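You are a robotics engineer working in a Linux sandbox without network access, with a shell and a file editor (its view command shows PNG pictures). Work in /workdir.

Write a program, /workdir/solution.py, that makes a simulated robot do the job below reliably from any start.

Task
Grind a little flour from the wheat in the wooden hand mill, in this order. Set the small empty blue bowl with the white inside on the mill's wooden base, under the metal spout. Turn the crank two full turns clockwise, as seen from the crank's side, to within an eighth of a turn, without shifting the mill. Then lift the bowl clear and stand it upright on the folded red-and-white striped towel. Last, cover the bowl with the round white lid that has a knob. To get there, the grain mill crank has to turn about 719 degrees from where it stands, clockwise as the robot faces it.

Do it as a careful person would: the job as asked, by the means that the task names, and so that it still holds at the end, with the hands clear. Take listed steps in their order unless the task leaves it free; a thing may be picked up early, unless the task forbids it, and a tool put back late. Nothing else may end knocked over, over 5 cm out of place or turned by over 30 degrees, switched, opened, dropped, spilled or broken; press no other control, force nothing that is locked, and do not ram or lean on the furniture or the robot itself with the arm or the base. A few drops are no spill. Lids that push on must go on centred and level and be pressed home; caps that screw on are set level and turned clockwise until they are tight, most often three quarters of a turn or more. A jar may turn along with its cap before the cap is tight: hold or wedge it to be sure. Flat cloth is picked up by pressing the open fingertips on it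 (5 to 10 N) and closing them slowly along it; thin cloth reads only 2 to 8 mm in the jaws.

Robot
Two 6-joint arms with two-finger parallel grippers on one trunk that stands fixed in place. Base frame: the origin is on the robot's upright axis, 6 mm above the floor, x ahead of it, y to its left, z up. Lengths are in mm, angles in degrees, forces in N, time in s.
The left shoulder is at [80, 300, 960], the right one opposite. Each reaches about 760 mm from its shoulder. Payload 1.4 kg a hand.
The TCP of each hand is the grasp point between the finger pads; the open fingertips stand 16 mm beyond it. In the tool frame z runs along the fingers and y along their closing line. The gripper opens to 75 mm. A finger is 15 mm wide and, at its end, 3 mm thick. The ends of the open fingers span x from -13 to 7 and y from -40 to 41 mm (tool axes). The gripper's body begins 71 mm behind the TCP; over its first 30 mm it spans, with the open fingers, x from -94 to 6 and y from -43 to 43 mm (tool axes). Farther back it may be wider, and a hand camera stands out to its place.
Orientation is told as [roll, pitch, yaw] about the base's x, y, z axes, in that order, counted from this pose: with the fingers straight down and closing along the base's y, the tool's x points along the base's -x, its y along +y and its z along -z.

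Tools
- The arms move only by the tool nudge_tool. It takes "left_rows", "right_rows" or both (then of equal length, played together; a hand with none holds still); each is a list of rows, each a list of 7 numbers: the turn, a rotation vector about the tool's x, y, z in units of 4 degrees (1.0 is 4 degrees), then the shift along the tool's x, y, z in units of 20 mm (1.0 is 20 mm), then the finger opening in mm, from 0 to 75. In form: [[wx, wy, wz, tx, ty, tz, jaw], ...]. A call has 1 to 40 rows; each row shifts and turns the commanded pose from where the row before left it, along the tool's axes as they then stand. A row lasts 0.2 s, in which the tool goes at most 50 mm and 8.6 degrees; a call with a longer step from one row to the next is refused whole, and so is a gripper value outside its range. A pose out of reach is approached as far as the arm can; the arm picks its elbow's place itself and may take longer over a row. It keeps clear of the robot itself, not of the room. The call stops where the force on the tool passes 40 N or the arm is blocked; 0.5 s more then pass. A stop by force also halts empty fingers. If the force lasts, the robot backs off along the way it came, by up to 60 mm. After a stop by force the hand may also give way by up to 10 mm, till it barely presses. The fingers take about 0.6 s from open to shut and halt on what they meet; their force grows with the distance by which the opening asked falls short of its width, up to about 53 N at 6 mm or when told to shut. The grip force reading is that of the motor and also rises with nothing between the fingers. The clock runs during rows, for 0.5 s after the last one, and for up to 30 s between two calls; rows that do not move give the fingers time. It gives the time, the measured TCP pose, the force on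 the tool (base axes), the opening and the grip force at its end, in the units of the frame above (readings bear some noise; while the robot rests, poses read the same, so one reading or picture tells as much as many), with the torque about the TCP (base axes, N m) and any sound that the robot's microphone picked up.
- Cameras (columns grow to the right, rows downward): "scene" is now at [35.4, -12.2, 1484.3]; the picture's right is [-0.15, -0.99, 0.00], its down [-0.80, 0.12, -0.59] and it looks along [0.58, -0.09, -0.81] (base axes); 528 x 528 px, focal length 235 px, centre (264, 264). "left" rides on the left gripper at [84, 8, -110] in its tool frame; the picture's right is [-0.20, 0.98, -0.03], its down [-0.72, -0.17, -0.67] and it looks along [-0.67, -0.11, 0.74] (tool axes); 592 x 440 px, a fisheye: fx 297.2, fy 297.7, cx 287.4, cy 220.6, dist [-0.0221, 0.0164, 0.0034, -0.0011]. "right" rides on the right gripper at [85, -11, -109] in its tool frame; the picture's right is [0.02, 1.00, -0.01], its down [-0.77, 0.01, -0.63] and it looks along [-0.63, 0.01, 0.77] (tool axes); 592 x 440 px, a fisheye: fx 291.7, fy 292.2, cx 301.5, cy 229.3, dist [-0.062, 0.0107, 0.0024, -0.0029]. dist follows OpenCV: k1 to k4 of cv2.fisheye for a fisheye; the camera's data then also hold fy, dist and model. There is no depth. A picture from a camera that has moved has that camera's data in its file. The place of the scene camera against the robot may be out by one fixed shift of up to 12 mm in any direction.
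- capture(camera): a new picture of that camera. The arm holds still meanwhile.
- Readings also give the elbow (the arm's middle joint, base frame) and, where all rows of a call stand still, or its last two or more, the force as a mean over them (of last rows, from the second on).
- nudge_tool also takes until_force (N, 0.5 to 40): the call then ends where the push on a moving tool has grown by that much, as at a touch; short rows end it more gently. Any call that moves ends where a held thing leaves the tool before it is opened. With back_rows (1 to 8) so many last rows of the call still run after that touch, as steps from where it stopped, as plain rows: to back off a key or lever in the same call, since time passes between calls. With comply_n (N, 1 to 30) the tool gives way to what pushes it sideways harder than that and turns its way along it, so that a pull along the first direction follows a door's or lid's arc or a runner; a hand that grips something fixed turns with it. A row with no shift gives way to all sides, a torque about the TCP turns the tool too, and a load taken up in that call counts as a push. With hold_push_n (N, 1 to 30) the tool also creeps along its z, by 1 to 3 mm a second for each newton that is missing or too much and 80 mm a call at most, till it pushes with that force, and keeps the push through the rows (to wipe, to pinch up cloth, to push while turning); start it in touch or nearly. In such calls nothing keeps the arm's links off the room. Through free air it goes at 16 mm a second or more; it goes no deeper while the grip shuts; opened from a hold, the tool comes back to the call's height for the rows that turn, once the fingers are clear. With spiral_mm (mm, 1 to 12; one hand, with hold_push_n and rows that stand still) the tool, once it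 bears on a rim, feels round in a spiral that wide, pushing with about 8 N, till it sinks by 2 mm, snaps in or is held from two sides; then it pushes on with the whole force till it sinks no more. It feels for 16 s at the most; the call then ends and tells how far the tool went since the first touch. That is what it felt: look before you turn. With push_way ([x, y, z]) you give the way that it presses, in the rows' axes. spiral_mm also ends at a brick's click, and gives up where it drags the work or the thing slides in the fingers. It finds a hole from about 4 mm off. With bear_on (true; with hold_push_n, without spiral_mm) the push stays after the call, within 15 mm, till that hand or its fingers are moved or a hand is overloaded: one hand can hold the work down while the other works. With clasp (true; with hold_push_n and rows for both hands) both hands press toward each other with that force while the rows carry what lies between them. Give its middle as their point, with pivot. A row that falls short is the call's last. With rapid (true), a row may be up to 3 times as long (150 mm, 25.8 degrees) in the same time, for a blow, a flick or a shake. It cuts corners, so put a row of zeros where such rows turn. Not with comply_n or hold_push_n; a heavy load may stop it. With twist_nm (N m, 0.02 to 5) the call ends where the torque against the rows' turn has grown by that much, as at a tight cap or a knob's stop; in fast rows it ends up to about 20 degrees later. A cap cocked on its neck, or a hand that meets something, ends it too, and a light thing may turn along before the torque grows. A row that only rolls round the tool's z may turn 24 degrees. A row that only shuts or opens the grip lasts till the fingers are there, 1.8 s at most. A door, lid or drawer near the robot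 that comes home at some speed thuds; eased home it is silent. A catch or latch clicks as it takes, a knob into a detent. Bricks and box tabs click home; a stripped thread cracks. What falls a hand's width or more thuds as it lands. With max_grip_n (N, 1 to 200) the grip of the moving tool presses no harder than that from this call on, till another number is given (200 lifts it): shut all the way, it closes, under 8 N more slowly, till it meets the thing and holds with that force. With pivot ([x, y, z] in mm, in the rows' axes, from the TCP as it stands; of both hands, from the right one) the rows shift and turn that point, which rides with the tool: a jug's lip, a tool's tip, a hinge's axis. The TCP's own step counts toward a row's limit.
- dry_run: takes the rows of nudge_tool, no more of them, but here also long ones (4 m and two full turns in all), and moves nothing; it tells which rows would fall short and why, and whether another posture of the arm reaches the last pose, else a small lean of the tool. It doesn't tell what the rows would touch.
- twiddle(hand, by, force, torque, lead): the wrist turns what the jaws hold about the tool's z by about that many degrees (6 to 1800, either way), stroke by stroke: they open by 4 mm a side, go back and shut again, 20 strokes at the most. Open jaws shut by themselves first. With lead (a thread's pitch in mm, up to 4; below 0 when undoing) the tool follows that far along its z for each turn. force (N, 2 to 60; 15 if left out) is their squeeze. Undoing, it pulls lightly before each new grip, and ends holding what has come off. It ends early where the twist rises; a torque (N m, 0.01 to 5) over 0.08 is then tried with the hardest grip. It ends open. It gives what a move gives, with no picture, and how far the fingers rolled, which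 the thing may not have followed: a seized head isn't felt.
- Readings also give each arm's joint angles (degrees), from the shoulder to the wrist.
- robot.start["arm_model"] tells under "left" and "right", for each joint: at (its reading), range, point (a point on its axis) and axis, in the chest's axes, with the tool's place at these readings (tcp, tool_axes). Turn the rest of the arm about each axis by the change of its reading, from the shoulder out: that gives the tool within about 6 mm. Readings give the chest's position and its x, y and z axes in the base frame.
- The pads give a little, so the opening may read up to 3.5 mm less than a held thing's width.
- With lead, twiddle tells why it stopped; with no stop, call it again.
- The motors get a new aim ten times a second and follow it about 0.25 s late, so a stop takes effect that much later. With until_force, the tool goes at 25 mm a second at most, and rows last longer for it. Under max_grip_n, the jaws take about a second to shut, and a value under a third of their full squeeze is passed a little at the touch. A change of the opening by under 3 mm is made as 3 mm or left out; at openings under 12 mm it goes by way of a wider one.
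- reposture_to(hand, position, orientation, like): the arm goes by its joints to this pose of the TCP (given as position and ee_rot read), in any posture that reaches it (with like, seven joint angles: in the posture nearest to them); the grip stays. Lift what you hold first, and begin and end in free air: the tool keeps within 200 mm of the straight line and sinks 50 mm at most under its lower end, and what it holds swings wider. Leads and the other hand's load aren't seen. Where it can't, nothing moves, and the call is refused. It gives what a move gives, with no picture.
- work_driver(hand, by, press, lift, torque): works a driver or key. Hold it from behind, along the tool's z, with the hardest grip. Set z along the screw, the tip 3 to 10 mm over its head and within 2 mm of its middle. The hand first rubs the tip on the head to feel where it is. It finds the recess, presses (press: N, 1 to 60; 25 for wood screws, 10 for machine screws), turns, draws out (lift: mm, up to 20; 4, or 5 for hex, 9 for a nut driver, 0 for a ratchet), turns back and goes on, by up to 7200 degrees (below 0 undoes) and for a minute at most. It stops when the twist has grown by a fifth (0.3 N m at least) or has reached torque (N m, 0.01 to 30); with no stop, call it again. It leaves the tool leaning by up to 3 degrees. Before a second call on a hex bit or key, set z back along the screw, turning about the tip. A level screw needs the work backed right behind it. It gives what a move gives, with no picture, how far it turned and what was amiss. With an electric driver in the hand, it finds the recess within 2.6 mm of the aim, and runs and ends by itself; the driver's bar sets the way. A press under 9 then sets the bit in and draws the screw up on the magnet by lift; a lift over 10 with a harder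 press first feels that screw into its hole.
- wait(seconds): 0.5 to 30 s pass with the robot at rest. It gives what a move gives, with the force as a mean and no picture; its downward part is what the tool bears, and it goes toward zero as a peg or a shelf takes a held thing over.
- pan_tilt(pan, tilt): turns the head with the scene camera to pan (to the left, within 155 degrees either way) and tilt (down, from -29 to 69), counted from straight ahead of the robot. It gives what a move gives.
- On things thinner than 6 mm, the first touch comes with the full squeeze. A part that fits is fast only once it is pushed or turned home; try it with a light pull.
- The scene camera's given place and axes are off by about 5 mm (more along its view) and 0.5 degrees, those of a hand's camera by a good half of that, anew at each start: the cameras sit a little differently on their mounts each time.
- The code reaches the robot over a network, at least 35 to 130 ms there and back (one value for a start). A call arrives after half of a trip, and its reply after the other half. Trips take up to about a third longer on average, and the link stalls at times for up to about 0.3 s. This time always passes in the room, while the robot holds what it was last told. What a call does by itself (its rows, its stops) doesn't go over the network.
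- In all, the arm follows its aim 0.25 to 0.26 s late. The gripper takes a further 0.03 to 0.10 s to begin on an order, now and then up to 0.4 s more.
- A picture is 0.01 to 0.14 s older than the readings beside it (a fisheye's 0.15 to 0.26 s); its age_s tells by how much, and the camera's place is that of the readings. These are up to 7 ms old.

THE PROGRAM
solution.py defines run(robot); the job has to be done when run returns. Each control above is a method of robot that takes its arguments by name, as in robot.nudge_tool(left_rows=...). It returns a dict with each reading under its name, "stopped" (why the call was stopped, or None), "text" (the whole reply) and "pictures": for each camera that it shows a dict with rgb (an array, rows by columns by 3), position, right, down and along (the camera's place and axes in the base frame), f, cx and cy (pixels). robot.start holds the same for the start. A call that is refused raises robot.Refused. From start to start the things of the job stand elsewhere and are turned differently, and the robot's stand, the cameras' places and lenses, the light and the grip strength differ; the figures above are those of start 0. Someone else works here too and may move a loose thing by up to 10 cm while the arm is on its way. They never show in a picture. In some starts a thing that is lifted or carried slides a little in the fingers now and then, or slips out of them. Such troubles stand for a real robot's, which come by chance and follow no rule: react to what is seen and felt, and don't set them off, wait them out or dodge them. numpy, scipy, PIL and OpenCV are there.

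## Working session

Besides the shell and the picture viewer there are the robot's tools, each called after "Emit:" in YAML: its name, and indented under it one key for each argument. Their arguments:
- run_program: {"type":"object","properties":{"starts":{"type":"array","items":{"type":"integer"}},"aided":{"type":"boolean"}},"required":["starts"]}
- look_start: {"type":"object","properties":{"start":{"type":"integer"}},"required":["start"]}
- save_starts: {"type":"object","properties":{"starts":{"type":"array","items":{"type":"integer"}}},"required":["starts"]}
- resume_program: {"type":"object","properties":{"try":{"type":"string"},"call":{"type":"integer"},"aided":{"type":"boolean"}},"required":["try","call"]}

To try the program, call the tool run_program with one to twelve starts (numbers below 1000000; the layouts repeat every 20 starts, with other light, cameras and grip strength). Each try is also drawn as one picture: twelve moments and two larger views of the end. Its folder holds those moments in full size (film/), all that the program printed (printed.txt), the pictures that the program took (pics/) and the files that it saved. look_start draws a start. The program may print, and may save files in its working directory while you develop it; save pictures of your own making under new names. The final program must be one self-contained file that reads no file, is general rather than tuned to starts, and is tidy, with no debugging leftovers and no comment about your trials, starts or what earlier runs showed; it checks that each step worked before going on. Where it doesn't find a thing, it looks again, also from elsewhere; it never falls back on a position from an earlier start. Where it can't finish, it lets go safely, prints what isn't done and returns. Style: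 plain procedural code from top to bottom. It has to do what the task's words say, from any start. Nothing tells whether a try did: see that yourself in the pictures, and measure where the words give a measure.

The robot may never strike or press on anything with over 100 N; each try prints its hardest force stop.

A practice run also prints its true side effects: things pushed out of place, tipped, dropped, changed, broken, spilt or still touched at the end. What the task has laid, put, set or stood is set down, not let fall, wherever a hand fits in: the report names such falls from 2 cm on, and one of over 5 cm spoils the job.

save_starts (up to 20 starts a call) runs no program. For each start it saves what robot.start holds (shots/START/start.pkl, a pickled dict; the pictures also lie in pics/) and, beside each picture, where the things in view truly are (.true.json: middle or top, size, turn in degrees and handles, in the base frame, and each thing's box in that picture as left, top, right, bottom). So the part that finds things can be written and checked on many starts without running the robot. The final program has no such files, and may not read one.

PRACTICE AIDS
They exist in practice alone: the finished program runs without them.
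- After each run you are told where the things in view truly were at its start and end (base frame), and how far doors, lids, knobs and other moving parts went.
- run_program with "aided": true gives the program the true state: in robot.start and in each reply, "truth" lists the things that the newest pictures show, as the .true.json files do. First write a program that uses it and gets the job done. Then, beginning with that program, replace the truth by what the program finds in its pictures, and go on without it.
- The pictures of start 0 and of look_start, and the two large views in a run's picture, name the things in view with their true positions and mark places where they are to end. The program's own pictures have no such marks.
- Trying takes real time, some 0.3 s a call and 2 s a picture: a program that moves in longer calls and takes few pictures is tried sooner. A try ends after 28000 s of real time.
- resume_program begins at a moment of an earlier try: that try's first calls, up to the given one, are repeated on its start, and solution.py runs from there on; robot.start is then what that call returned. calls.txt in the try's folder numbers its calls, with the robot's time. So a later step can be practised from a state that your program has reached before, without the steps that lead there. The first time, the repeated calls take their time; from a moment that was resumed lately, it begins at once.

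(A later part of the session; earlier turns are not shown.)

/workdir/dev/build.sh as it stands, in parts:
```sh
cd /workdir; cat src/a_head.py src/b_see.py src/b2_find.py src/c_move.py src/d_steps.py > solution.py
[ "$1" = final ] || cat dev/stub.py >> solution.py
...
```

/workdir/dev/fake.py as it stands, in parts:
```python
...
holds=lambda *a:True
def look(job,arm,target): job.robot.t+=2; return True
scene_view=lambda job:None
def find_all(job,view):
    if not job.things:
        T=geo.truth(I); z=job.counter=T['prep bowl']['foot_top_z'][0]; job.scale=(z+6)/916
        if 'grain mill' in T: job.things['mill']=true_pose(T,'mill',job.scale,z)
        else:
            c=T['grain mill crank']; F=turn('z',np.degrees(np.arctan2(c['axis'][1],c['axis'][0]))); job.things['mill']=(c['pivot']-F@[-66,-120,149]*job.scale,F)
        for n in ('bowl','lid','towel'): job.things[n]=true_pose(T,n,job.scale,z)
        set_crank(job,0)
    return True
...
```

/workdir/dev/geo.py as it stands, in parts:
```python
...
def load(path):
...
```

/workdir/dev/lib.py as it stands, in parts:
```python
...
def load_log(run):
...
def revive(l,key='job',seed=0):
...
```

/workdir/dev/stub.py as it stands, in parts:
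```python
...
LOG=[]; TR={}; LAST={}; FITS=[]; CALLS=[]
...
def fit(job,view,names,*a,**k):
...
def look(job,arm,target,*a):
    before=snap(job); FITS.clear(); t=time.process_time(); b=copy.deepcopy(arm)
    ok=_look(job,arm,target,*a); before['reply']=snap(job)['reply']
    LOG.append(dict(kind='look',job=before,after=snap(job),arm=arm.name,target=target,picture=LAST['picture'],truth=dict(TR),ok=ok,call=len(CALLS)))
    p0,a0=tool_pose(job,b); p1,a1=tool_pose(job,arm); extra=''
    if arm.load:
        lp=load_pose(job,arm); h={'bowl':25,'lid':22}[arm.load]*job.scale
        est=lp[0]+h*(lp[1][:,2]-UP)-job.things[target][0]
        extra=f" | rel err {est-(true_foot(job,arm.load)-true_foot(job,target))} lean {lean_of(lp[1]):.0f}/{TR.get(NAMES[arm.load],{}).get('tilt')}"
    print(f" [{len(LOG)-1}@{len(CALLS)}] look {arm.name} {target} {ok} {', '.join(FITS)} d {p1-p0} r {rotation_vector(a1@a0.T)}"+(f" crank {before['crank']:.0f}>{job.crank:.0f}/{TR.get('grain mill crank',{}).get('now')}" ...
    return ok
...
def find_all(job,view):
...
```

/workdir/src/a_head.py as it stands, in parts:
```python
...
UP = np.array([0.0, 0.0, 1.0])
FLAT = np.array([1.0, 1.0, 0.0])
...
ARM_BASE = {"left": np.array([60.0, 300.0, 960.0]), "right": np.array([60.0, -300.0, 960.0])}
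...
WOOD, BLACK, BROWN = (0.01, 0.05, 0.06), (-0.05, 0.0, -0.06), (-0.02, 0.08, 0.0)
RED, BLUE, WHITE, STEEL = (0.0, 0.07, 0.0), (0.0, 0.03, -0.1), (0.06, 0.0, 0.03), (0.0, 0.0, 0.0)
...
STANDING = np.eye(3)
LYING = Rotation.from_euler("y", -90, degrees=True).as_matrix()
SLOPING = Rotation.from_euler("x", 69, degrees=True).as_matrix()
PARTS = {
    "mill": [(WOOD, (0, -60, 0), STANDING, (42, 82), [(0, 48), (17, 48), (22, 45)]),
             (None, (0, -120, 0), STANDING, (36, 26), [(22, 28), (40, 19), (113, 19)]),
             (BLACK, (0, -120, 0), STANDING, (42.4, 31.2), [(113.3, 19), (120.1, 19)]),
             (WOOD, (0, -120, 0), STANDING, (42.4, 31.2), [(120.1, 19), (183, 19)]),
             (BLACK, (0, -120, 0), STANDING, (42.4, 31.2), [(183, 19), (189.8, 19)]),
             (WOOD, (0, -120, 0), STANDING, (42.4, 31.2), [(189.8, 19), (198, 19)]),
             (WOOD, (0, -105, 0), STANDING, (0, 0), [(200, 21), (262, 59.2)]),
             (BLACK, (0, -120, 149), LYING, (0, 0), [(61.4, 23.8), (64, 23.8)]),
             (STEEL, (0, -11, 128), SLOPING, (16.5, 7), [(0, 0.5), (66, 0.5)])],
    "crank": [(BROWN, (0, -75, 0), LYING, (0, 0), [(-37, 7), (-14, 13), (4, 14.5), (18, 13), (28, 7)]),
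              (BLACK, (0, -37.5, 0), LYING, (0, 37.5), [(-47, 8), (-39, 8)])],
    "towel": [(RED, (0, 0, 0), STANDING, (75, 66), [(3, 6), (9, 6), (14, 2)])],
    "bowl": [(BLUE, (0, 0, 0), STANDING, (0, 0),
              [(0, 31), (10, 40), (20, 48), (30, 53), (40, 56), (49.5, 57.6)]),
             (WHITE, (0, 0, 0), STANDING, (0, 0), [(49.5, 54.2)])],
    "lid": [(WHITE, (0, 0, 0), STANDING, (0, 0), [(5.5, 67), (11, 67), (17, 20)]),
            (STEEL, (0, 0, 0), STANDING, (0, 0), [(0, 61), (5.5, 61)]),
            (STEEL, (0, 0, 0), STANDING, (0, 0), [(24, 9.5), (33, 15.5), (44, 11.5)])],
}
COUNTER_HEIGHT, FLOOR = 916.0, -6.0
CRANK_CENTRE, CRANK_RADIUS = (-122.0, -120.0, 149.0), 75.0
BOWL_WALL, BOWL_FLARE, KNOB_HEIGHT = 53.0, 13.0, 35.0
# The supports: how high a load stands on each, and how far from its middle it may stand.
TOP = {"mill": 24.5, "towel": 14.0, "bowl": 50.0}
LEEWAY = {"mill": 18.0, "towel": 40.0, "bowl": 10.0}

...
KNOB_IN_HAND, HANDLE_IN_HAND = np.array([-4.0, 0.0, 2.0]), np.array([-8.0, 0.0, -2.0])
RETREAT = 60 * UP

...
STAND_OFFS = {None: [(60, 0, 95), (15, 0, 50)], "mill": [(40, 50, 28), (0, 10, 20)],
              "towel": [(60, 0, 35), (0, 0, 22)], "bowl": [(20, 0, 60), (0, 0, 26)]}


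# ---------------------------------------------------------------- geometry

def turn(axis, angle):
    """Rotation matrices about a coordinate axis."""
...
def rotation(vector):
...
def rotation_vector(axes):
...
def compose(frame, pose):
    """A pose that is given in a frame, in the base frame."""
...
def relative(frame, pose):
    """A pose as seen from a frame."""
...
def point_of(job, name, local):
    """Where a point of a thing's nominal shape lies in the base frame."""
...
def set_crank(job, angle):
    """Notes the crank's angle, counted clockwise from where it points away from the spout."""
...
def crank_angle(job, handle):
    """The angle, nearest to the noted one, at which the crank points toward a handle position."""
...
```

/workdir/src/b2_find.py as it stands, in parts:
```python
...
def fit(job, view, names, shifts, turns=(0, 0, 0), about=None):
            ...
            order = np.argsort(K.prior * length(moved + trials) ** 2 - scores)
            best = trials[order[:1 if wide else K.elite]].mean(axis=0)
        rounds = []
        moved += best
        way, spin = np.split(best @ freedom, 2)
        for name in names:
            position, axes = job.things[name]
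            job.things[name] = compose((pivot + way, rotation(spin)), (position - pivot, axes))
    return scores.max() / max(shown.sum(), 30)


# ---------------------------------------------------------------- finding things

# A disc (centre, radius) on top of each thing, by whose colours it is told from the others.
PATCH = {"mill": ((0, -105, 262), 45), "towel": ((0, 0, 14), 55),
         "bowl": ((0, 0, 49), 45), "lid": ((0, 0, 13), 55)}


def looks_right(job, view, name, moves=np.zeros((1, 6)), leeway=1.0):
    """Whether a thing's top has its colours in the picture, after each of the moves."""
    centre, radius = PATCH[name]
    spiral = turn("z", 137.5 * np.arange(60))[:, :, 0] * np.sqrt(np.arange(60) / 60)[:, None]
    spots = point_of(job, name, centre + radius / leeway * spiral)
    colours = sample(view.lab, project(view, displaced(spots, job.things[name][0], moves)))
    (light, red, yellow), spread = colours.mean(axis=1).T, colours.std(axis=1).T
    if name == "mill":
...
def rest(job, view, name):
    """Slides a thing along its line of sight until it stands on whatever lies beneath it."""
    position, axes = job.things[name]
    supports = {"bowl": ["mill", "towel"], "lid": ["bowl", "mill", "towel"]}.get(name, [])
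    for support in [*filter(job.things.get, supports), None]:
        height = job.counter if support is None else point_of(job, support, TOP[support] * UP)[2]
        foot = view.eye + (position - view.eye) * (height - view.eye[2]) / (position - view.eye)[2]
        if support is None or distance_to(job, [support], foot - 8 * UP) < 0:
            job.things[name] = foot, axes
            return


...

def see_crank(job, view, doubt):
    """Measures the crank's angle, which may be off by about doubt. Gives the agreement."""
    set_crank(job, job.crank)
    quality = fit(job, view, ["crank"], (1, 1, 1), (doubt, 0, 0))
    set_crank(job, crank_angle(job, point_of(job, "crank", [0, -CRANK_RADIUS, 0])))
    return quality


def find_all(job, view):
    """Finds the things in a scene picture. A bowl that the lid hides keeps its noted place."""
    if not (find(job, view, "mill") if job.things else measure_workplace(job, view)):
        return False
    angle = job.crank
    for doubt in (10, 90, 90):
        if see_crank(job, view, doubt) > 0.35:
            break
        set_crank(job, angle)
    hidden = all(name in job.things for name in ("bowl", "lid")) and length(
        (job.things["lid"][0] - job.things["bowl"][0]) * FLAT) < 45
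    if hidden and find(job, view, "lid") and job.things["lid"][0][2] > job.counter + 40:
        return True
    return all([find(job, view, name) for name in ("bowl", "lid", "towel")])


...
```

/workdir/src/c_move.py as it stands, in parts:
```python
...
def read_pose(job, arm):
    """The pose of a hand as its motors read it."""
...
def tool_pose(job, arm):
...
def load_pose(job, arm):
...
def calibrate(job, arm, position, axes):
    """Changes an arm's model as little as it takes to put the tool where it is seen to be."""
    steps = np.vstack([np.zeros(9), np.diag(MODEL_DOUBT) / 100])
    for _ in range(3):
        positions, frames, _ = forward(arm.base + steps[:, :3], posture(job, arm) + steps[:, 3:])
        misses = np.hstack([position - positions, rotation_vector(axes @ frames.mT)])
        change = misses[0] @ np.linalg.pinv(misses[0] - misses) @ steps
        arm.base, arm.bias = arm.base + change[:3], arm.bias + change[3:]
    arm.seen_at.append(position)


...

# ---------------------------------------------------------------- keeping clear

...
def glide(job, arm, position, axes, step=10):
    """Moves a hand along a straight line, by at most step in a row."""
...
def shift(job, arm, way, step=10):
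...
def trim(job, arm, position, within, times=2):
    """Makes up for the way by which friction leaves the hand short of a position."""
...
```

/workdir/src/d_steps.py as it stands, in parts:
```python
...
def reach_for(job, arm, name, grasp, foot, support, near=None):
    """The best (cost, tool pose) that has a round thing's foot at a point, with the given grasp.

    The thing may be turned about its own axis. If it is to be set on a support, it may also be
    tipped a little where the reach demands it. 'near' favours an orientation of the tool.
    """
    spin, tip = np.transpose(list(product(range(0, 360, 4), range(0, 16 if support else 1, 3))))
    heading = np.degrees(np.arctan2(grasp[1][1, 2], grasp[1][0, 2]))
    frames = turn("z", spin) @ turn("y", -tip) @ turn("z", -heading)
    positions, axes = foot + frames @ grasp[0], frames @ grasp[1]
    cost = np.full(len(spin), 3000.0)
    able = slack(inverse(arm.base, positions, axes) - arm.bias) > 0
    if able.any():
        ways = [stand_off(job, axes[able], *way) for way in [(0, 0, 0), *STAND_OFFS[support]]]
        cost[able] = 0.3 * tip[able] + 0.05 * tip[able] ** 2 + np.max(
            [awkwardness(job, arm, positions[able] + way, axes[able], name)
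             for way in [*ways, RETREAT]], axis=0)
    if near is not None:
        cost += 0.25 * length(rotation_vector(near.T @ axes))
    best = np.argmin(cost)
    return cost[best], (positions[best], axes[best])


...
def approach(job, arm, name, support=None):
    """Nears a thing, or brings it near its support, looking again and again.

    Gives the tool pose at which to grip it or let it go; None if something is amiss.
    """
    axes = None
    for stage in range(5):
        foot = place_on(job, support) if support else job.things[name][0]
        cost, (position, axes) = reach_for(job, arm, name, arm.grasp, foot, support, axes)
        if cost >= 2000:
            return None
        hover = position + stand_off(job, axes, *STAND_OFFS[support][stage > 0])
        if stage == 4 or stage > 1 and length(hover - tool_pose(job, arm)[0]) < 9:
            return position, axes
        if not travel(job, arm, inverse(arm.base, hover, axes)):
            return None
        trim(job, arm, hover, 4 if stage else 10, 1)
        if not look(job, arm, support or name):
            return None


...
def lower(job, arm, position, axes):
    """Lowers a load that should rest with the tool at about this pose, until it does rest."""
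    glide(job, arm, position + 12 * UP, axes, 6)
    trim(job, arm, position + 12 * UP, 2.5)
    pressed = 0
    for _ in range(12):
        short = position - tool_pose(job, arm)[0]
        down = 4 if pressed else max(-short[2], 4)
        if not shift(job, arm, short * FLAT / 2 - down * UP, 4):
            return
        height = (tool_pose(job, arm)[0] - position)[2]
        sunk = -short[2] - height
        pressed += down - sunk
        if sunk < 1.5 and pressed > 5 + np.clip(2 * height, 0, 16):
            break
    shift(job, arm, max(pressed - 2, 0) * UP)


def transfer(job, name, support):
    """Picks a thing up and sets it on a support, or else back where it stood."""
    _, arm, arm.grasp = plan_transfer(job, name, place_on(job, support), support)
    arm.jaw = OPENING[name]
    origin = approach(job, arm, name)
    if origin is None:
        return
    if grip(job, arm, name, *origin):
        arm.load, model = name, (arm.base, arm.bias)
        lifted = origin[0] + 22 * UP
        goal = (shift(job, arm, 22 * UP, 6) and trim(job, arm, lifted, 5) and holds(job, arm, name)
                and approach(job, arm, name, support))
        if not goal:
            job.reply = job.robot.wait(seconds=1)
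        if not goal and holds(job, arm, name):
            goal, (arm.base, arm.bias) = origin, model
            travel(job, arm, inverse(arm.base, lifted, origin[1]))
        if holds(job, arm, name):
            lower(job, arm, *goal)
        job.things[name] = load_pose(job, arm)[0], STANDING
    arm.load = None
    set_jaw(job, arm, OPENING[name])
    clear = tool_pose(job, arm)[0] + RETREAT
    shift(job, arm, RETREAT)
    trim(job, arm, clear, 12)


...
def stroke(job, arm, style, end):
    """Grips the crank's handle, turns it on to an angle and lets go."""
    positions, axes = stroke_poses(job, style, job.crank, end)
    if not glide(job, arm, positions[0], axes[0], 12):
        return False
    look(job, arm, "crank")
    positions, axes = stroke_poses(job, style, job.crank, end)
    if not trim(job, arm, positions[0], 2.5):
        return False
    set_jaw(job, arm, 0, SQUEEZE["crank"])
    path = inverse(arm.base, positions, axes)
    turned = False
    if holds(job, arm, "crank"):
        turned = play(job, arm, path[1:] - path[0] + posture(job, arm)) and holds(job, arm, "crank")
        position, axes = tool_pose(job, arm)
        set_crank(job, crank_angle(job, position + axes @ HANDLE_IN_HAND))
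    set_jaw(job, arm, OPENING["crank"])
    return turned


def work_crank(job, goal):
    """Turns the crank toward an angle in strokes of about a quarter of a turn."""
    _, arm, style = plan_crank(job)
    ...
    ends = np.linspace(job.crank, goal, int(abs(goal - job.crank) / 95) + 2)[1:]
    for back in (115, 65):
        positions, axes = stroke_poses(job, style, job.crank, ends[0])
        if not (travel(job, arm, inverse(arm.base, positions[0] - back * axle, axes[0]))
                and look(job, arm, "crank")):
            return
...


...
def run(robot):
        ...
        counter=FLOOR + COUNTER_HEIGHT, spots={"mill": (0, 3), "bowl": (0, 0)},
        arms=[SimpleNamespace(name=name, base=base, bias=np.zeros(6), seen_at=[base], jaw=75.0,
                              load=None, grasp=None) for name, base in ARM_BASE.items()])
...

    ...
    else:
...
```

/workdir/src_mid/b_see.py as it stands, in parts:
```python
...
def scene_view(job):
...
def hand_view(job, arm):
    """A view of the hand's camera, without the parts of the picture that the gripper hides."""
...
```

```bash
cd /workdir && python - <<'EOF'
s=open('src/a_head.py').read()
i=s.index('PARTS = {'); j=s.index('COUNTER_HEIGHT, FLOOR')
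s=s[:i]+'''PARTS = {
    "mill": [(WOOD, (0, -60, 0), STANDING, (45.7, 85.9), [(0, 39), (5, 44.7), (18.4, 44.7), (23.4, 41)]),
             (None, (0, -120, 0), STANDING, (36, 26), [(23, 28), (40, 19), (113, 19)]),
             (BLACK, (0, -120, 0), STANDING, (43.2, 28.6), [(113.1, 21), (120, 21)]),
             (WOOD, (0, -120, 0), STANDING, (43.2, 28.6), [(120, 21), (183.5, 21)]),
             (BLACK, (0, -120, 0), STANDING, (43.2, 28.6), [(183.5, 21), (190.6, 21)]),
             (WOOD, (0, -120, 0), STANDING, (43.2, 28.6), [(190.6, 21), (197.7, 21)]),
             (WOOD, (0, -105, 0), STANDING, (0, 0), [(200, 22), (260.6, 60.5)]),
             (BLACK, (0, -120, 149), LYING, (0, 0), [(64, 23.7), (65.7, 23.7)]),
             (PLAIN, (0, -10.7, 128.6), SLOPING, (16.3, 7.4), [(0, 0.5), (66, 0.5)])],
    "crank": [(BROWN, (0, -75, 0), LYING, (0, 0), [(-37, 6.6), (-14, 12.2), (4, 13), (18, 12.6), (28, 7.4)]),
              (BLACK, (0, -37.5, 0), LYING, (0, 37.5), [(-44.5, 8.2), (-39.3, 8.2)])],
    "towel": [(RED, (0, 0, 0), STANDING, (74.2, 68), [(3.8, 6), (9.3, 6), (11.5, 4.6)])],
    "bowl": [(BLUE, (0, 0, 0), STANDING, (0, 0), [(0, 29), (20, 48.3), (30, 52.4), (40, 55.5), (50, 58)]),
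             (WHITE, (0, 0, 0), STANDING, (0, 0), [(50, 54.5)])],
    "lid": [(WHITE, (0, 0, 0), STANDING, (0, 0), [(5.7, 67.4), (10.8, 67.4), (19.4, 20)]),
            (WHITE, (0, 0, 0), STANDING, (0, 0), [(10.8, 67.4), (19.4, 20)]),
            (PLAIN, (0, 0, 0), STANDING, (0, 0), [(0, 60.7), (5.7, 60.7)]),
            (PLAIN, (0, 0, 0), STANDING, (0, 0), [(25.4, 7.7), (35.7, 15.6)]),
            (PLAIN, (0, 0, 0), STANDING, (0, 0), [(35.7, 15.6), (44, 12.5)])],
}
'''+s[j:]
s=s.replace('STEEL','PLAIN').replace('"towel": 14.0, "bowl": 50.0}\nLEEWAY','"towel": 10.0, "bowl": 50.0}\nLEEWAY')
open('src/a_head.py','w').write(s)
EOF
cat > dev/replay.py <<'EOF'
exec(open('dev/lib.py').read())
for a in sys.argv[1:]:
    if '=' in a: exec('K.'+a)
exec(open('dev/stub.py').read())
for run_ in [a for a in sys.argv[1:] if '=' not in a]:
    name,_,ids=run_.partition(':'); L,C=load_log(name); W=None; LOG.clear(); print(name)
    for i,l in enumerate(L):
        if ids and (str(i) not in ids.split(',') and l['kind'] not in ids): LOG.append(0); continue
        job,arm=revive(l); TR.update(l['truth']); LAST['picture']=None
        if W is not None:
            job.scale,job.counter=W.scale,W.counter
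            if arm: job.things=dict(W.things); set_crank(job,job.crank)
        if arm: look(job,arm,l['target'])
        else: find_all(job,scene_view(job)); W=job
EOF
export OMP_NUM_THREADS=1; (python dev/replay.py 009_start0 009_start1 > /tmp/a.txt 2>&1 & python dev/replay.py 009_start12 009_start19 > /tmp/b.txt 2>&1; wait); cat /tmp/a.txt /tmp/b.txt | sed 's/  */ /g; s/ d \[[^]]*\] r \[[^]]*\]//; s/@0//; s/look [a-z]* //' | cut -c1-200
```

```text
009_start0
[0] scene True s 0.922 crank -1/0.7 0.82 bowl 1.23 [11. 9. 3.] lid 1.48 [10. 11. 4.] towel 1.13 [14. 4. 4.] mill 0.87 [17. 10. 4.] 36 26.3s
 [1] bowl True all 0.90, bowl 0.95 1.8s
 [2] bowl True all 0.91, bowl 0.86 1.8s
 [3] mill True bowl 0.86, all 0.87, mill 0.72 | rel err [ 0.5 -1.8 -0.1] lean 3/3 2.3s
 [4] mill True bowl 0.83, all 0.81, mill 0.59 | rel err [ 0.9 -0.9 0.4] lean 1/2 2.1s
[5] scene True s 0.922 crank -0/0.7 0.84 bowl 1.2 [15. 11. 3.] lid 1.48 [ 9. 11. 4.] towel 1.15 [11. 13. 4.] mill 0.85 [15. 11. 4.] 9 2.8s
 [6] crank True all 0.71, crank 0.83 crank -2>-1/0.7 1.6s
 [7] crank True all 0.76, crank 0.95 crank -1>-1/0.7 1.4s
 [8] crank True all 0.73, crank 0.63 crank -1>-1/0.7 1.4s
 [9] crank True all 0.67, crank 0.55 crank 85>86/87.3 1.6s
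 [10] crank True all 0.80, crank 0.82 crank 170>171/171.1 1.6s
 [11] crank True all 0.82, crank 0.60 crank 264>258/258.7 1.4s
 [12] crank True all 0.79, crank 0.86 crank 352>353/354.0 1.5s
 [13] crank True all 0.56, crank 0.52 crank 445>447/448.3 1.6s
 [14] crank True all 0.81, crank 0.86 crank 530>531/531.4 1.5s
 [15] crank True all 0.80, crank 0.58 crank 620>614/614.1 1.5s
[16] scene True s 0.922 crank 711/712.3 0.81 bowl 1.18 [15. 11. 3.] lid 1.48 [10. 11. 4.] towel 1.15 [11. 13. 4.] mill 0.85 [16. 11. 4.] 9 2.8s
 [17] bowl True all 0.93, bowl 0.79 1.6s
 [18] bowl True all 0.86, bowl 0.75 1.7s
 [19] towel True bowl 0.95, all 1.04, towel 1.03 | rel err [ 5. 0.5 -2.5] lean 2/2 1.6s
 [20] towel True bowl 0.97, all 0.98, towel 0.96 | rel err [-1.5 -7.6 6.1] lean 2/1 1.5s
[21] scene True s 0.922 crank 710/712.4 0.82 bowl 1.12 [23. 12. -6.] lid 1.48 [10. 11. 4.] towel 0.99 [10. 13. 4.] mill 0.91 [16. 11. 4.] 9 2.9s
 [22] lid True all 0.71, lid 1.39 1.6s
 [23] lid True all 0.76, lid 1.29 1.6s
 [24] bowl True lid 0.84, all 0.68, bowl 0.31, all 0.68, bowl 0.30, all 0.67, bowl 0.30 | rel err [-8.2 1.5 6.7] lean 2/2 4.2s
 [25] bowl True lid 0.90, all 0.71, bowl 0.29, all 0.73, bowl 0.31, all 0.72, bowl 0.28 | rel err [-10.4 1.7 7.5] lean 1/0 4.3s
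[26] scene True s 0.922 crank 711/712.4 0.81 bowl None [ 6. 12. 11.] lid 1.44 [ 6. 12. 10.] towel None [ 8. 20. 8.] mill 0.91 [16. 11. 4.] 5 2.1s
009_start1
[0] scene True s 1.054 crank -0/0.6 0.96 bowl 1.19 [ 3. -4. 3.] lid 1.45 [ 7. -4. 2.] towel 1.19 [ 8. -2. 124.] mill 0.91 [-117. -514. 124.] 36 21.2s
 [1] bowl True all 0.94, bowl 1.04 1.8s
 [2] bowl True all 0.97, bowl 0.93 1.9s
 [3] mill True bowl 1.01, all 0.90, mill 0.74 | rel err [-0. 1.6 2.3] lean 4/4 2.6s
 [4] mill True bowl 0.90, all 0.76, mill 0.63 | rel err [-3.3 -0.4 4.8] lean 3/1 2.3s
[5] scene True s 1.054 crank -0/0.6 0.95 bowl 1.23 [ 5. -8. 2.] lid 1.46 [ 7. -4. 2.] towel 1.23 [ 7. -1. 2.] mill 0.9 [ 3. -8. 2.] 9 3.3s
 [6] crank True all 0.85, crank 0.83 crank -1>0/0.6 1.6s
 [7] crank True all 0.76, crank 0.94 crank 0>0/0.6 1.7s
 [8] crank True all 0.71, crank 0.61 crank 0>0/0.6 1.5s
 [9] crank True all 0.84, crank 0.69 crank 85>85/84.4 1.7s
 [10] crank True all 0.76, crank 0.87 crank 173>174/174.9 1.9s
 [11] crank True all 0.73, crank 0.58 crank 265>268/269.7 1.7s
 [12] crank True all 0.70, crank 0.63 crank 357>357/359.2 1.5s
 [13] crank True all 0.76, crank 0.40 crank 451>450/448.2 1.6s
 [14] crank True all 0.78, crank 0.90 crank 530>531/532.2 1.8s
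 [15] crank True all 0.82, crank 0.60 crank 628>628/629.1 1.7s
[16] scene True s 1.054 crank 718/718.6 0.97 bowl 1.22 [ 5. -8. 2.] lid 1.46 [ 7. -4. 2.] towel 1.23 [ 7. -1. 2.] mill 0.89 [ 3. -7. 2.] 9 3.0s
 [17] bowl True all 0.79, bowl 0.91 1.9s
 [18] bowl True all 0.65, bowl 0.68 2.0s
 [19] towel True bowl 0.85, all 0.94, towel 0.98 | rel err [ 0.6 -5.2 -0.9] lean 4/3 1.8s
 [20] towel True bowl 0.88, all 1.11, towel 0.99 | rel err [-0.4 -2.6 0.4] lean 3/3 1.8s
 [21] towel True bowl 0.90, all 1.07, towel 1.01 | rel err [-5.6 -4.2 6. ] lean 3/4 1.8s
[22] scene True s 1.054 crank 718/718.6 0.98 bowl 1.13 [ 19. -17. -9.] lid 1.46 [ 7. -4. 2.] towel 1.14 [ 4. -1. 2.] mill 0.94 [ 4. -8. 2.] 9 3.3s
 [23] lid True all 0.83, lid 1.28 1.8s
 [24] lid True all 0.77, lid 1.26 2.0s
 [25] bowl True lid 0.90, all 0.83, bowl 0.84 | rel err [ 1.4 -2. 0.6] lean 7/7 2.1s
 [26] bowl True lid 0.95, all 0.56, bowl 0.42 | rel err [-7.3 3.2 11. ] lean 8/7 1.9s
[27] scene True s 1.054 crank 718/718.6 0.97 bowl None [ 4. -5. 5.] lid 1.17 [ 4. -4. 6.] towel None [7. 1. 1.] mill 0.95 [ 4. -8. 2.] 5 2.3s
009_start12
[0] scene True s 1.036 crank 0/0.6 0.76 bowl 1.17 [-5. 3. 7.] lid 1.5 [-4. 6. 7.] towel 1.22 [-4. -2. 6.] mill 0.99 [-3. 3. 6.] 36 25.9s
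 [1] bowl True all 0.92, bowl 0.91 2.1s
 [2] bowl True all 0.77, bowl 0.76 1.8s
 [3] mill True bowl 0.50, all 0.79, mill 0.80 | rel err [ 1.7 -0.3 -1. ] lean 4/6 2.2s
 [4] mill True bowl 0.62, all 0.81, mill 0.79 | rel err [-2.4 0.8 0.8] lean 3/3 2.1s
[5] scene True s 1.036 crank 0/0.6 0.74 bowl 1.13 [-3. 4. 6.] lid 1.51 [-4. 6. 7.] towel 1.25 [-5. -2. 6.] mill 1.01 [-3. 4. 6.] 9 2.8s
 [6] crank True all 0.80, crank 0.71 crank 1>1/0.6 1.6s
 [7] crank True all 0.90, crank 1.00 crank 2>2/0.6 1.5s
 [8] crank True all 0.87, crank 0.77 crank 2>2/0.6 1.5s
 [9] crank True all 0.47, crank 0.53, all 0.46, crank 0.53, all 0.45, crank 0.54 crank 87>87/86.4 4.6s
 [10] crank True all 0.76, crank 0.81 crank 174>176/176.8 1.7s
 [11] crank True all 0.86, crank 0.75 crank 268>267/266.9 1.7s
 [12] crank True all 0.84, crank 0.85 crank 348>348/349.0 1.6s
 [13] crank True all 0.56, crank 0.72 crank 434>437/439.5 1.5s
 [14] crank True all 0.79, crank 0.87 crank 534>535/535.3 1.7s
 [15] crank True all 0.82, crank 0.75 crank 630>629/627.6 1.8s
[16] scene True s 1.036 crank 710/710.2 0.73 bowl 1.13 [-3. 4. 6.] lid 1.51 [-4. 6. 7.] towel 1.25 [-5. -2. 6.] mill 1.01 [-3. 3. 6.] 9 2.9s
 [17] bowl True all 0.87, bowl 0.84 1.6s
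 [18] bowl True all 0.78, bowl 0.77 2.0s
 [19] towel True bowl 0.89, all 0.84, towel 0.51 | rel err [ 3. 10.3 0.5] lean 1/2 1.7s
 [20] towel True bowl 0.80, all 1.05, towel 0.95 | rel err [ 2.7 -3.9 0.9] lean 5/3 1.8s
 [21] towel True bowl 0.89, all 0.89, towel 0.85 | rel err [-4. 6.1 4.4] lean 1/1 1.7s
[22] scene True s 1.036 crank 710/710.2 0.73 bowl 1.17 [11. 8. -5.] lid 1.51 [-4. 6. 7.] towel 1.2 [-7. -1. 6.] mill 1.06 [-3. 3. 6.] 9 3.1s
 [23] lid True all 0.76, lid 0.92 2.0s
 [24] lid True all 0.69, lid 1.07 1.8s
 [25] bowl True lid 0.93, all 0.58, bowl 0.60 | rel err [-15. 9.5 1. ] lean 15/12 1.9s
 [26] bowl True lid 0.95, all 0.74, bowl 0.40 | rel err [-14.5 -1. 9.4] lean 10/10 1.8s
[27] scene True s 1.036 crank 710/710.2 0.74 bowl None [-0. 7. 6.] lid 1.38 [0. 5. 6.] towel None [-1. -2. 2.] mill 1.06 [-3. 3. 6.] 5 2.3s
009_start19
[0] scene True s 1.092 crank 1/0.6 1.17 bowl 1.26 [10. 6. 6.] lid 1.38 [13. 11. 6.] towel 1.42 [16. -1. 7.] mill 0.99 [13. 2. 7.] 36 25.2s
 [1] bowl True all 0.98, bowl 1.05 1.9s
 [2] bowl True all 0.75, bowl 0.68 1.8s
 [3] mill True bowl 0.58, all 0.77, mill 0.57 | rel err [2.7 2.6 1.3] lean 4/6 2.4s
 [4] mill True bowl 0.51, all 0.77, mill 0.66 | rel err [9.3 2.5 2. ] lean 1/1 2.3s
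[5] scene True s 1.092 crank -0/0.7 1.16 bowl 1.36 [14. 2. 6.] lid 1.37 [12. 11. 6.] towel 1.48 [12. 0. 7.] mill 0.94 [14. 2. 7.] 9 3.2s
 [6] crank True all 0.81, crank 0.82 crank -0>0/0.7 1.7s
 [7] crank True all 0.81, crank 0.70 crank 1>1/0.7 1.5s
 [8] crank True all 0.80, crank 0.33, all 0.80, crank 0.32, all 0.80, crank 0.33 crank 1>1/0.7 4.8s
 [9] crank True all 0.77, crank 0.49 crank 88>88/84.4 1.5s
 [10] crank True all 0.87, crank 0.75 crank 173>172/172.6 1.6s
 [11] crank True all 0.89, crank 0.59 crank 265>266/266.5 1.8s
 [12] crank True all 0.78, crank 0.67 crank 359>359/360.3 1.7s
 [13] crank True all 0.75, crank 0.59 crank 450>450/449.6 1.6s
 [14] crank True all 0.83, crank 0.75 crank 536>537/538.2 1.7s
 [15] crank True all 0.89, crank 0.53 crank 626>627/627.9 1.7s
[16] scene True s 1.092 crank 720/721.1 1.16 bowl 1.34 [14. 2. 6.] lid 1.37 [12. 11. 6.] towel 1.48 [12. 0. 7.] mill 0.95 [13. 2. 7.] 9 3.1s
 [17] bowl True all 0.85, bowl 0.67 1.9s
 [18] bowl True all 0.76, bowl 0.90 1.7s
 [19] towel True bowl 0.77, all 0.81, towel 0.93 | rel err [ 3. 9. -1.2] lean 9/10 1.9s
 [20] towel True bowl 0.61, all 0.86, towel 0.98 | rel err [3. 9.3 1.1] lean 10/11 2.0s
[21] scene True s 1.092 crank 720/721.2 1.17 bowl 1.17 [32. 8. -6.] lid 1.38 [12. 11. 6.] towel 1.37 [11. 1. 7.] mill 1.0 [14. 2. 7.] 9 3.3s
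 [22] lid True all 0.69, lid 1.25 2.2s
 [23] lid True all 0.60, lid 1.09 2.1s
 [24] bowl True lid 0.82, all 0.63, bowl 0.43 | rel err [-20.7 0.3 4.5] lean 13/12 2.1s
 [25] bowl False lid 0.87, all 0.56, bowl 0.14, all 0.55, bowl 0.16, all 0.53, bowl 0.19 | rel err [-13.5 -2.2 11.7] lean 12/12 5.1s
[26] scene True s 1.092 crank 720/721.2 1.17 bowl None [15. 4. 8.] lid 1.32 [15. 6. 8.] towel None [14. -1. 5.] mill 1.01 [15. 2. 7.] 5 2.4s
```

```bash
cd /workdir && cat > dev/lag.py <<'EOF'
exec(open('dev/lib.py').read())
for a in sys.argv[1:]:
  run,rng=a.split(':'); lo,hi=map(int,rng.split('-')); L,C=load_log(run); print(run); cmd={}
  for i in range(1,len(C)):
    n,k,r=C[i]
    if not lo<=i+1<=hi: continue
    if n!='nudge_tool': print(i+1,n,r.get('t'),[(np.array(r[h+'_position'])-prev[h+'_position']).round(1) for h in ARM_BASE if h+'_position' in r] if i+1>lo else ''); continue
    prev=next(c[2] for c in C[i-1::-1] if 'left_position' in c[2]); h='left' if 'left_rows' in k else 'right'; arm=SimpleNamespace(name=h)
    p0,A=read_pose(SimpleNamespace(reply=prev),arm); p=p0
    for row in np.array(k[h+'_rows']): p=p+A@row[3:6]*20; A=A@rotation(row[:3]*4)
    p1,A1=read_pose(SimpleNamespace(reply=r),arm); cmd[h]=cmd.get(h,0)+p1-p; prev=r
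    print(i+1,h,len(k[h+'_rows']),'ask',(p-p0).round(),'err',p1-p,rotation_vector(A1@A.T),'sum',cmd[h].round(),'F',r[h+'_wrist_force'],r[h+'_width'])
EOF
python dev/lag.py 009_start1:16-34 009_start12:156-176 | sed 's/  */ /g'; python - <<'EOF'
import pickle
L,C=pickle.load(open('/workdir/runs/009_start1/log.pkl','rb'))
print(C[23][2]['text'][:330]); print(set(l.split(':')[0][:80] for c in C for l in c[2]['text'].splitlines()))
EOF
```

```text
009_start1
16 right 4 ask [ 0. -0. 22.] err [ -6.5 3.5 -13.9] [1.2 2.5 0.1] sum [ -7. 4. -14.] F [-2.9, 0.4, -3.8] 7.4
17 right 2 ask [ 6. -2. 14.] err [-0.3 0.8 1.2] [ 0.1 -0.2 0.1] sum [ -7. 4. -13.] F [-4.6, 0.7, -3.5] 7.4
18 right 9 ask [ 43. -121. 32.] err [2.4 4.4 4. ] [ 0.8 -0.6 0.6] sum [-4. 9. -9.] F [-9.8, 5.1, -7.4] 7.4
19 wait 57.1 [array([0. , 0.1, 0. ]), array([-0.5, -1.1, 0.1])]
20 capture None []
21 right 3 ask [ -6. -49. -15.] err [-0.1 0.8 -1.1] [ 0.6 -0.2 -0.2] sum [ -4. 9. -10.] F [-9.3, 4.3, -6.7] 7.4
22 wait 62.0 [array([0. , 0.1, 0. ]), array([-0.3, -0.4, 0.2])]
23 capture None []
24 right 2 ask [-7. -4. -7.] err [ 2.9 0.2 -6.9] [0.7 0.9 0.2] sum [ -1. 10. -17.] F [4.7, -2.0, -0.1] 7.4
25 right 1 ask [-3. -0. 7.] err [-0.1 -0.8 -5.6] [ 0.1 0.3 -0.1] sum [ -2. 9. -22.] F [4.0, -1.9, -2.1] 7.4
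26 right 1 ask [0. 1. 6.] err [-0.5 -0.3 -1.3] [ 0. 0. -0.] sum [ -2. 9. -24.] F [-0.8, 0.5, -3.1] 7.4
27 right 3 ask [ 0. 0. -11.] err [ 0.3 -0.7 5.6] [-0. -0.1 -0. ] sum [ -2. 8. -18.] F [5.6, -1.7, 0.4] 7.4
28 right 2 ask [-0. 0. -4.] err [ 1.1 -1.2 3.2] [-0.4 -0.5 -0. ] sum [ -1. 7. -15.] F [6.0, -3.7, 1.7] 7.4
29 right 2 ask [-1. 1. -4.] err [ 0.7 -0.4 3.5] [-0.5 -0.6 -0. ] sum [ 0. 6. -11.] F [5.7, -3.2, 2.1] 7.4
30 right 2 ask [-1. 1. -4.] err [ 0. -0.4 3.7] [-0.3 -0.4 -0. ] sum [ 0. 6. -8.] F [5.5, -2.9, 1.8] 7.4
31 right 2 ask [-0. 0. 14.] err [-2.8 2. -6. ] [0.5 0.7 0.1] sum [ -3. 8. -14.] F [-4.6, 3.3, -5.1] 7.4
32 right 3 ask [0. 0. 0.] err [-0.3 -1.5 1. ] [-0.6 -0. -0.4] sum [ -3. 6. -13.] F [-1.5, 1.1, -3.1] 42.4
33 right 7 ask [-0. 0. 60.] err [ 0. -0.8 15.6] [-1.7 -1.9 -0.1] sum [-3. 5. 3.] F [-7.0, 3.3, -5.4] 42.4
34 right 2 ask [ -0. 1. -15.] err [ 2.5 -1.5 -12.7] [1. 1.5 0.1] sum [ -1. 4. -10.] F [7.2, -4.1, 3.5] 42.4
009_start12
156 left 4 ask [-0. -0. 22.] err [ -2.6 -0.2 -15.5] [0. 2.1 0.1] sum [ -3. -0. -16.] F [2.7, 0.9, -2.8] 31.2
157 left 2 ask [ 3. 0. 15.] err [-0.2 0.4 -0.1] [-0.1 -0. -0.1] sum [ -3. 0. -16.] F [2.9, 0.7, -3.5] 31.2
158 left 12 ask [ 100. -175. 108.] err [-3.8 1.6 11.8] [ 0.3 -0.6 0.5] sum [-7. 2. -4.] F [-9.1, 3.4, -5.7] 31.2
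159 left 2 ask [ 4. -2. -12.] err [ 0.2 -0.2 6.5] [-0. -0.5 -0.1] sum [-6. 2. 3.] F [1.4, -0.3, 1.3] 31.2
160 wait 350.8 [array([-0.1, 0. , 0.1]), array([0., 0., 0.])]
161 capture None []
162 left 3 ask [ 23. -2. -45.] err [ 0.6 -3.4 -2.1] [ 0.3 -0.2 -0.6] sum [-6. -2. 1.] F [-6.5, 1.1, -2.6] 31.2
163 left 1 ask [-1. 3. 2.] err [ 0.8 -0.7 -2.4] [0. 0.2 0.2] sum [-5. -3. -2.] F [-6.0, 1.3, -3.4] 31.2
164 wait 356.1 [array([0., 0., 0.]), array([0., 0., 0.])]
165 capture None []
166 left 3 ask [ -1. 6. -11.] err [ 1.1 -0.6 -6.5] [-0.6 0.9 -0.2] sum [-4. -3. -8.] F [11.2, -3.1, 3.4] 31.2
167 left 1 ask [-1. 1. 6.] err [ 0.5 -0.6 -5.4] [ 0. 0.2 -0. ] sum [ -4. -4. -14.] F [2.5, -0.8, -3.0] 31.2
168 left 1 ask [-0. 1. 5.] err [-0.5 0.5 -1.1] [ 0.2 0.1 -0. ] sum [ -4. -3. -15.] F [0.3, -0.3, -3.1] 31.2
169 left 3 ask [ 0. -0. -11.] err [1.1 0.1 4.7] [-0.1 -0.2 0. ] sum [ -3. -3. -10.] F [6.9, -2.7, 2.2] 31.2
170 left 2 ask [-0. -0. -4.] err [-0.5 0.4 4.1] [-0.1 -0.5 0. ] sum [-3. -3. -6.] F [10.3, -2.8, 4.0] 31.2
171 left 2 ask [-0. -0. -4.] err [0.5 0.2 3.8] [-0.1 -0.4 0. ] sum [-3. -2. -2.] F [4.8, -1.0, 2.7] 31.2
172 left 2 ask [-0. -0. -4.] err [0.9 0.5 2. ] [-0. -0.3 0. ] sum [-2. -2. -0.] F [2.6, -0.5, 2.1] 31.2
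173 left 2 ask [-1. -0. -4.] err [ 0.5 -0.1 2.7] [-0.1 -0.4 0. ] sum [-1. -2. 3.] F [6.9, -1.0, 2.8] 31.2
174 left 2 ask [-0. 0. 15.] err [-3.2 1. -7.7] [0.2 1. 0.1] sum [-5. -1. -5.] F [-7.9, 1.6, -3.6] 31.2
175 left 3 ask [0. 0. 0.] err [ 0.3 -0.1 3.6] [-0.1 -0.3 0. ] sum [-4. -1. -2.] F [-4.2, 0.6, -2.8] 66.0
176 left 7 ask [-1. 0. 60.] err [-0.1 0.1 9.5] [-0.3 -1.6 0. ] sum [-4. -1. 8.] F [-4.6, 0.8, -2.3] 66.0
t: 65.4
left_position: [302.8, 365.7, 1146.2]
left_ee_rot: [-180.0, -81.9, -165.1]
left_wrist_force: [0.2, 0.1, 1.1]
left_wrist_torque: [-0.01, 0.09, 0.0]
left_width: 75.0
left_gripper_force: 0.1
left_joint angles: [-15.6, -68.2, 0.0, 149.2, 0.9, 89.4, 0.1]
left_elbow: [-157.1, 240.0, 1058.1]
right_position: [483.6, -617.9, 1026
{'left_gripper_force', 'right_joint angles', 'right_elbow', 'left_joint angles', 'left_ee_rot', 'right_wrist_force', 'left_wrist_force', "left joints allow a turn about the tool's z of", 'left_mean force', 'left_position', 'left_elbow', 'chest position', 'chest axes', 'right_wrist_torque', 'right_mean force', 'taken', 'right_gripper_force', "right joints allow a turn about the tool's z of", 'right_ee_rot', 'right_position', 'right_width', 'left_width', 't', 'left_wrist_torque', 'head pan, tilt'}
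```

```bash
cd /workdir && python - <<'EOF'
def sub(f,a,b,new):
    s=open(f).read(); i=s.index(a); j=s.index(b,i); open(f,'w').write(s[:i]+new+s[j:])
def rep(f,a,b):
    s=open(f).read(); assert a in s,a; open(f,'w').write(s.replace(a,b))
sub('src/c_move.py','    arm.seen_at.append','# ------------------------------------------------------------'+'---- keeping','''

def look(job, arm, target, doubt):
    """Corrects an arm's grasp, its model and the target's place by the hand's camera.

    The hand may be off by about doubt. False unless load and target are where they should be.
    """
    view, tool = hand_view(job, arm), tool_pose(job, arm)
    if arm.load:
        job.things[arm.load] = load_pose(job, arm)
        if not recognise(job, view, [arm.load], (4, 4, 4), (5, 5, 5), tool):
            return False
        arm.grasp = relative(job.things[arm.load], tool)
    known = dict(job.things)
    names = [target] + [name for name in known if name not in (target, arm.load)]
    if not recognise(job, view, names, [doubt] * 3, [1.2 if arm.bias.any() else 3] * 3, tool):
        return False
    seen_tool = compose(known[target], relative(job.things[target], tool))
    view.eye, view.axes = compose(seen_tool, relative(tool, (view.eye, view.axes)))
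    job.things = known
    if arm.load:
        job.things[arm.load] = compose(seen_tool, relative(tool, known[arm.load]))
    if target == "crank":
        see_crank(job, view, 4)
    elif not recognise(job, view, [target], (4, 4, 2)):
        return False
    calibrate(job, arm, *seen_tool)
    return True


''')
rep('src/b2_find.py','''    return scores.max() / max(shown.sum(), 30)
''','''    return scores.max() / max(shown.sum(), 30)


def recognise(job, view, names, shifts, turns=(0, 0, 0), about=None):
    """Fits things, more widely while they agree poorly. If they aren't there, nothing changes."""
    known = job.things
    best, best_things = 0.38, known
    for widening in (1, 1.5, 2.2):
        job.things = dict(known)
        quality = fit(job, view, names, *widening * np.array([shifts, turns]), about)
        if quality > best:
            best, best_things = quality, job.things
        if best > 0.55:
            break
    job.things = best_things
    return best_things is not known
''')
sub('src/b2_find.py','def see_crank','def find_all','''def see_crank(job, view, doubt):
    """Measures the crank's angle, which may be off by about doubt. False if it isn't seen."""
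    set_crank(job, job.crank)
    seen = recognise(job, view, ["crank"], (1, 1, 1), (doubt, 0, 0))
    set_crank(job, crank_angle(job, point_of(job, "crank", [0, -CRANK_RADIUS, 0])))
    return seen


''')
sub('src/b2_find.py','    angle = job.crank\n    for doubt','    hidden =','''    if not see_crank(job, view, 8):
        see_crank(job, view, 60)
''')
rep('src/b2_find.py','foot - 8 * UP','foot - 4 * UP')
f='src/d_steps.py'
rep(f,' seen_at=[base],','')
rep(f,'look(job, arm, support or name)','look(job, arm, support or name, 6 if stage else 15)')
rep(f,'    look(job, arm, "crank")\n','    look(job, arm, "crank", 7)\n')
rep(f,'for back in (115, 65):','for back, doubt in ((115, 15), (65, 6)):')
rep(f,'look(job, arm, "crank"))','look(job, arm, "crank", doubt))')
sub(f,'    frames = turn("z", spin)','    cost = np.full','''    positions = foot + turn("z", spin - heading) @ grasp[0] + 0.3 * tip[:, None] * UP
    axes = turn("z", spin) @ turn("y", -tip) @ turn("z", -heading) @ grasp[1]
''')
sub(f,'    glide(job, arm, position + 12 * UP, axes, 6)','def transfer','''    glide(job, arm, position + 20 * UP, axes, 5)
    pressed = 0
    for _ in range(14):
        short = position - tool_pose(job, arm)[0]
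        if not shift(job, arm, 0.7 * short * FLAT - 5 * UP, 3):
            return
        height = (tool_pose(job, arm)[0] - position)[2]
        sunk = -short[2] - height
        pressed = pressed + 5 - sunk if sunk < 2.5 else 0
        if pressed > np.clip(7 + 2 * height, 3, 20):
            break
    shift(job, arm, 6 * UP)


''')
rep(f,'''    clear = tool_pose(job, arm)[0] + RETREAT
    shift(job, arm, RETREAT)
    trim(job, arm, clear, 12)
''','''    shift(job, arm, RETREAT)
''')
rep('src/a_head.py','RETREAT = 60','RETREAT = 65')
rep('src/a_head.py','"towel": [(60, 0, 35), (0, 0, 22)], "bowl": [(20, 0, 60), (0, 0, 26)]','"towel": [(70, 0, 38), (35, 0, 28)], "bowl": [(35, 0, 55), (0, 0, 30)]')
EOF
sed -i "s/look(job,arm,l\['target'\])/look(job,arm,l['target'],l.get('doubt',(10,))[0])/" dev/replay.py; sed -i "s/kind='look',/kind='look',doubt=a,/" dev/stub.py; sed -i 's/def look(job,arm,target)/def look(job,arm,target,d)/' dev/fake.py
export OMP_NUM_THREADS=1; (python dev/replay.py 009_start0:0,21,24,25 009_start1:0,22,25,26 > /tmp/a.txt 2>&1; python dev/fake.py 3 7 11 >> /tmp/a.txt 2>&1 ) & (python dev/replay.py 009_start12:0,22,25,26 009_start19:0,21,24,25 > /tmp/b.txt 2>&1;  python dev/fake.py 12 15 19 >> /tmp/b.txt 2>&1); wait; cat /tmp/a.txt /tmp/b.txt | sed 's/  */ /g; s/ d \[[^]]*\] r \[[^]]*\]//; s/@0//; s/look [a-z]* //' | cut -c1-200; sh dev/build.sh
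```

```text
009_start0
[0] scene True s 0.922 crank -1/0.7 0.82 bowl 1.23 [11. 9. 3.] lid 1.48 [10. 11. 4.] towel 1.13 [14. 4. 4.] mill 0.87 [17. 10. 4.] 36 25.5s
[21] scene True s 0.922 crank 710/712.4 0.82 bowl 1.12 [10. 12. 7.] lid 1.48 [10. 11. 4.] towel 0.98 [10. 12. 4.] mill 0.91 [16. 11. 4.] 9 2.8s
 [24] bowl True lid 0.84, all 0.75, bowl 0.90 | rel err [ 1.5 -1.7 -0. ] lean 3/2 1.7s
 [25] bowl True lid 0.90, all 0.75, bowl 0.75 | rel err [ 0.8 -0.7 0.1] lean 1/0 1.5s
009_start1
[0] scene True s 1.054 crank -0/0.6 0.96 bowl 1.19 [ 3. -4. 3.] lid 1.45 [ 7. -4. 2.] towel 1.19 [ 8. -2. 124.] mill 0.91 [-117. -514. 124.] 36 20.2s
[22] scene True s 1.054 crank 718/718.6 0.96 bowl 1.13 [ 8. -8. 0.] lid 1.46 [ 7. -4. 2.] towel 1.17 [ 4. -1. 2.] mill 0.94 [ 4. -8. 2.] 9 3.3s
 [25] bowl True lid 0.90, all 0.87, bowl 0.85 | rel err [ 1.4 -2.8 0.9] lean 7/7 2.0s
 [26] bowl True lid 0.95, all 0.86, bowl 0.73 | rel err [ 3.9 -3. 2.3] lean 5/7 1.9s
3 r c0 tilt 50 tip 0 high 51 gap 6| crank r c3 (60, 0) | r c2 tilt 62 tip 0 high 51 gap 13| r c16 tilt 53 tip 12 high 132 gap 11| The flour is ground, and the bowl stands covered on the towel.
 calls 97 t 257 slack -1 cpu 11
7 r c0 tilt 46 tip 0 high 53 gap 6| crank r c3 (60, 0) | r c2 tilt 58 tip 0 high 51 gap 13| l c19 tilt 53 tip 15 high 124 gap 11| The flour is ground, and the bowl stands covered on the towel.
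 calls 97 t 250 slack -1 cpu 13
11 r c0 tilt 50 tip 0 high 53 gap 6| crank r c3 (60, -15) | r c1 tilt 54 tip 0 high 53 gap 13| r c12 tilt 57 tip 6 high 126 gap 10| The flour is ground, and the bowl stands covered on the towel.
 calls 98 t 266 slack -2 cpu 10
009_start12
[0] scene True s 1.036 crank 0/0.6 0.76 bowl 1.17 [-5. 3. 7.] lid 1.5 [-4. 6. 7.] towel 1.22 [-4. -2. 6.] mill 0.99 [-3. 3. 6.] 36 25.3s
[22] scene True s 1.036 crank 710/710.2 0.73 bowl 1.17 [4. 6. 1.] lid 1.51 [-4. 6. 7.] towel 1.2 [-7. -1. 6.] mill 1.06 [-3. 3. 6.] 9 3.1s
 [25] bowl True lid 0.93, all 0.72, bowl 0.70 | rel err [-5.2 6. 0.6] lean 14/12 1.9s
 [26] bowl True lid 0.95, all 0.82, bowl 0.58 | rel err [-0.9 0.2 3.8] lean 10/10 1.7s
009_start19
[0] scene True s 1.092 crank 0/0.6 1.17 bowl 1.26 [10. 6. 6.] lid 1.38 [13. 11. 6.] towel 1.42 [16. -1. 7.] mill 0.99 [13. 2. 7.] 36 23.4s
[21] scene True s 1.092 crank 720/721.2 1.17 bowl 1.17 [20. 6. 3.] lid 1.38 [12. 11. 6.] towel 1.37 [11. 0. 7.] mill 1.0 [14. 2. 7.] 9 3.3s
 [24] bowl True lid 0.82, all 0.79, bowl 0.73 | rel err [-8. 0.8 2.1] lean 13/12 1.9s
 [25] bowl True lid 0.87, all 0.66, bowl 0.44, bowl 0.44, bowl 0.44 | rel err [-1. 2.3 3.9] lean 12/12 2.3s
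12 r c3 tilt 58 tip 3 high 55 gap 5| crank l c4 (75, 0) | l c23 tilt 70 tip 0 high 57 gap 14| l c14 tilt 57 tip 12 high 128 gap 11| The flour is ground, and the bowl stands covered on the towel.
 calls 97 t 256 slack -1 cpu 14
15 r c0 tilt 50 tip 0 high 54 gap 5| crank r c3 (60, -15) | r c1 tilt 54 tip 0 high 54 gap 13| r c12 tilt 53 tip 12 high 131 gap 12| The flour is ground, and the bowl stands covered on the towel.
 calls 98 t 246 slack -1 cpu 10
19 r c4 tilt 62 tip 3 high 55 gap 6| crank r c2 (60, 0) | r c1029 tilt 70 tip 0 high 55 gap 8| l c22 tilt 57 tip 15 high 133 gap 12| The flour is ground, and the bowl stands covered on the towel.
 calls 98 t 244 slack -10 cpu 10
 1104  6533 53129 solution.py
```

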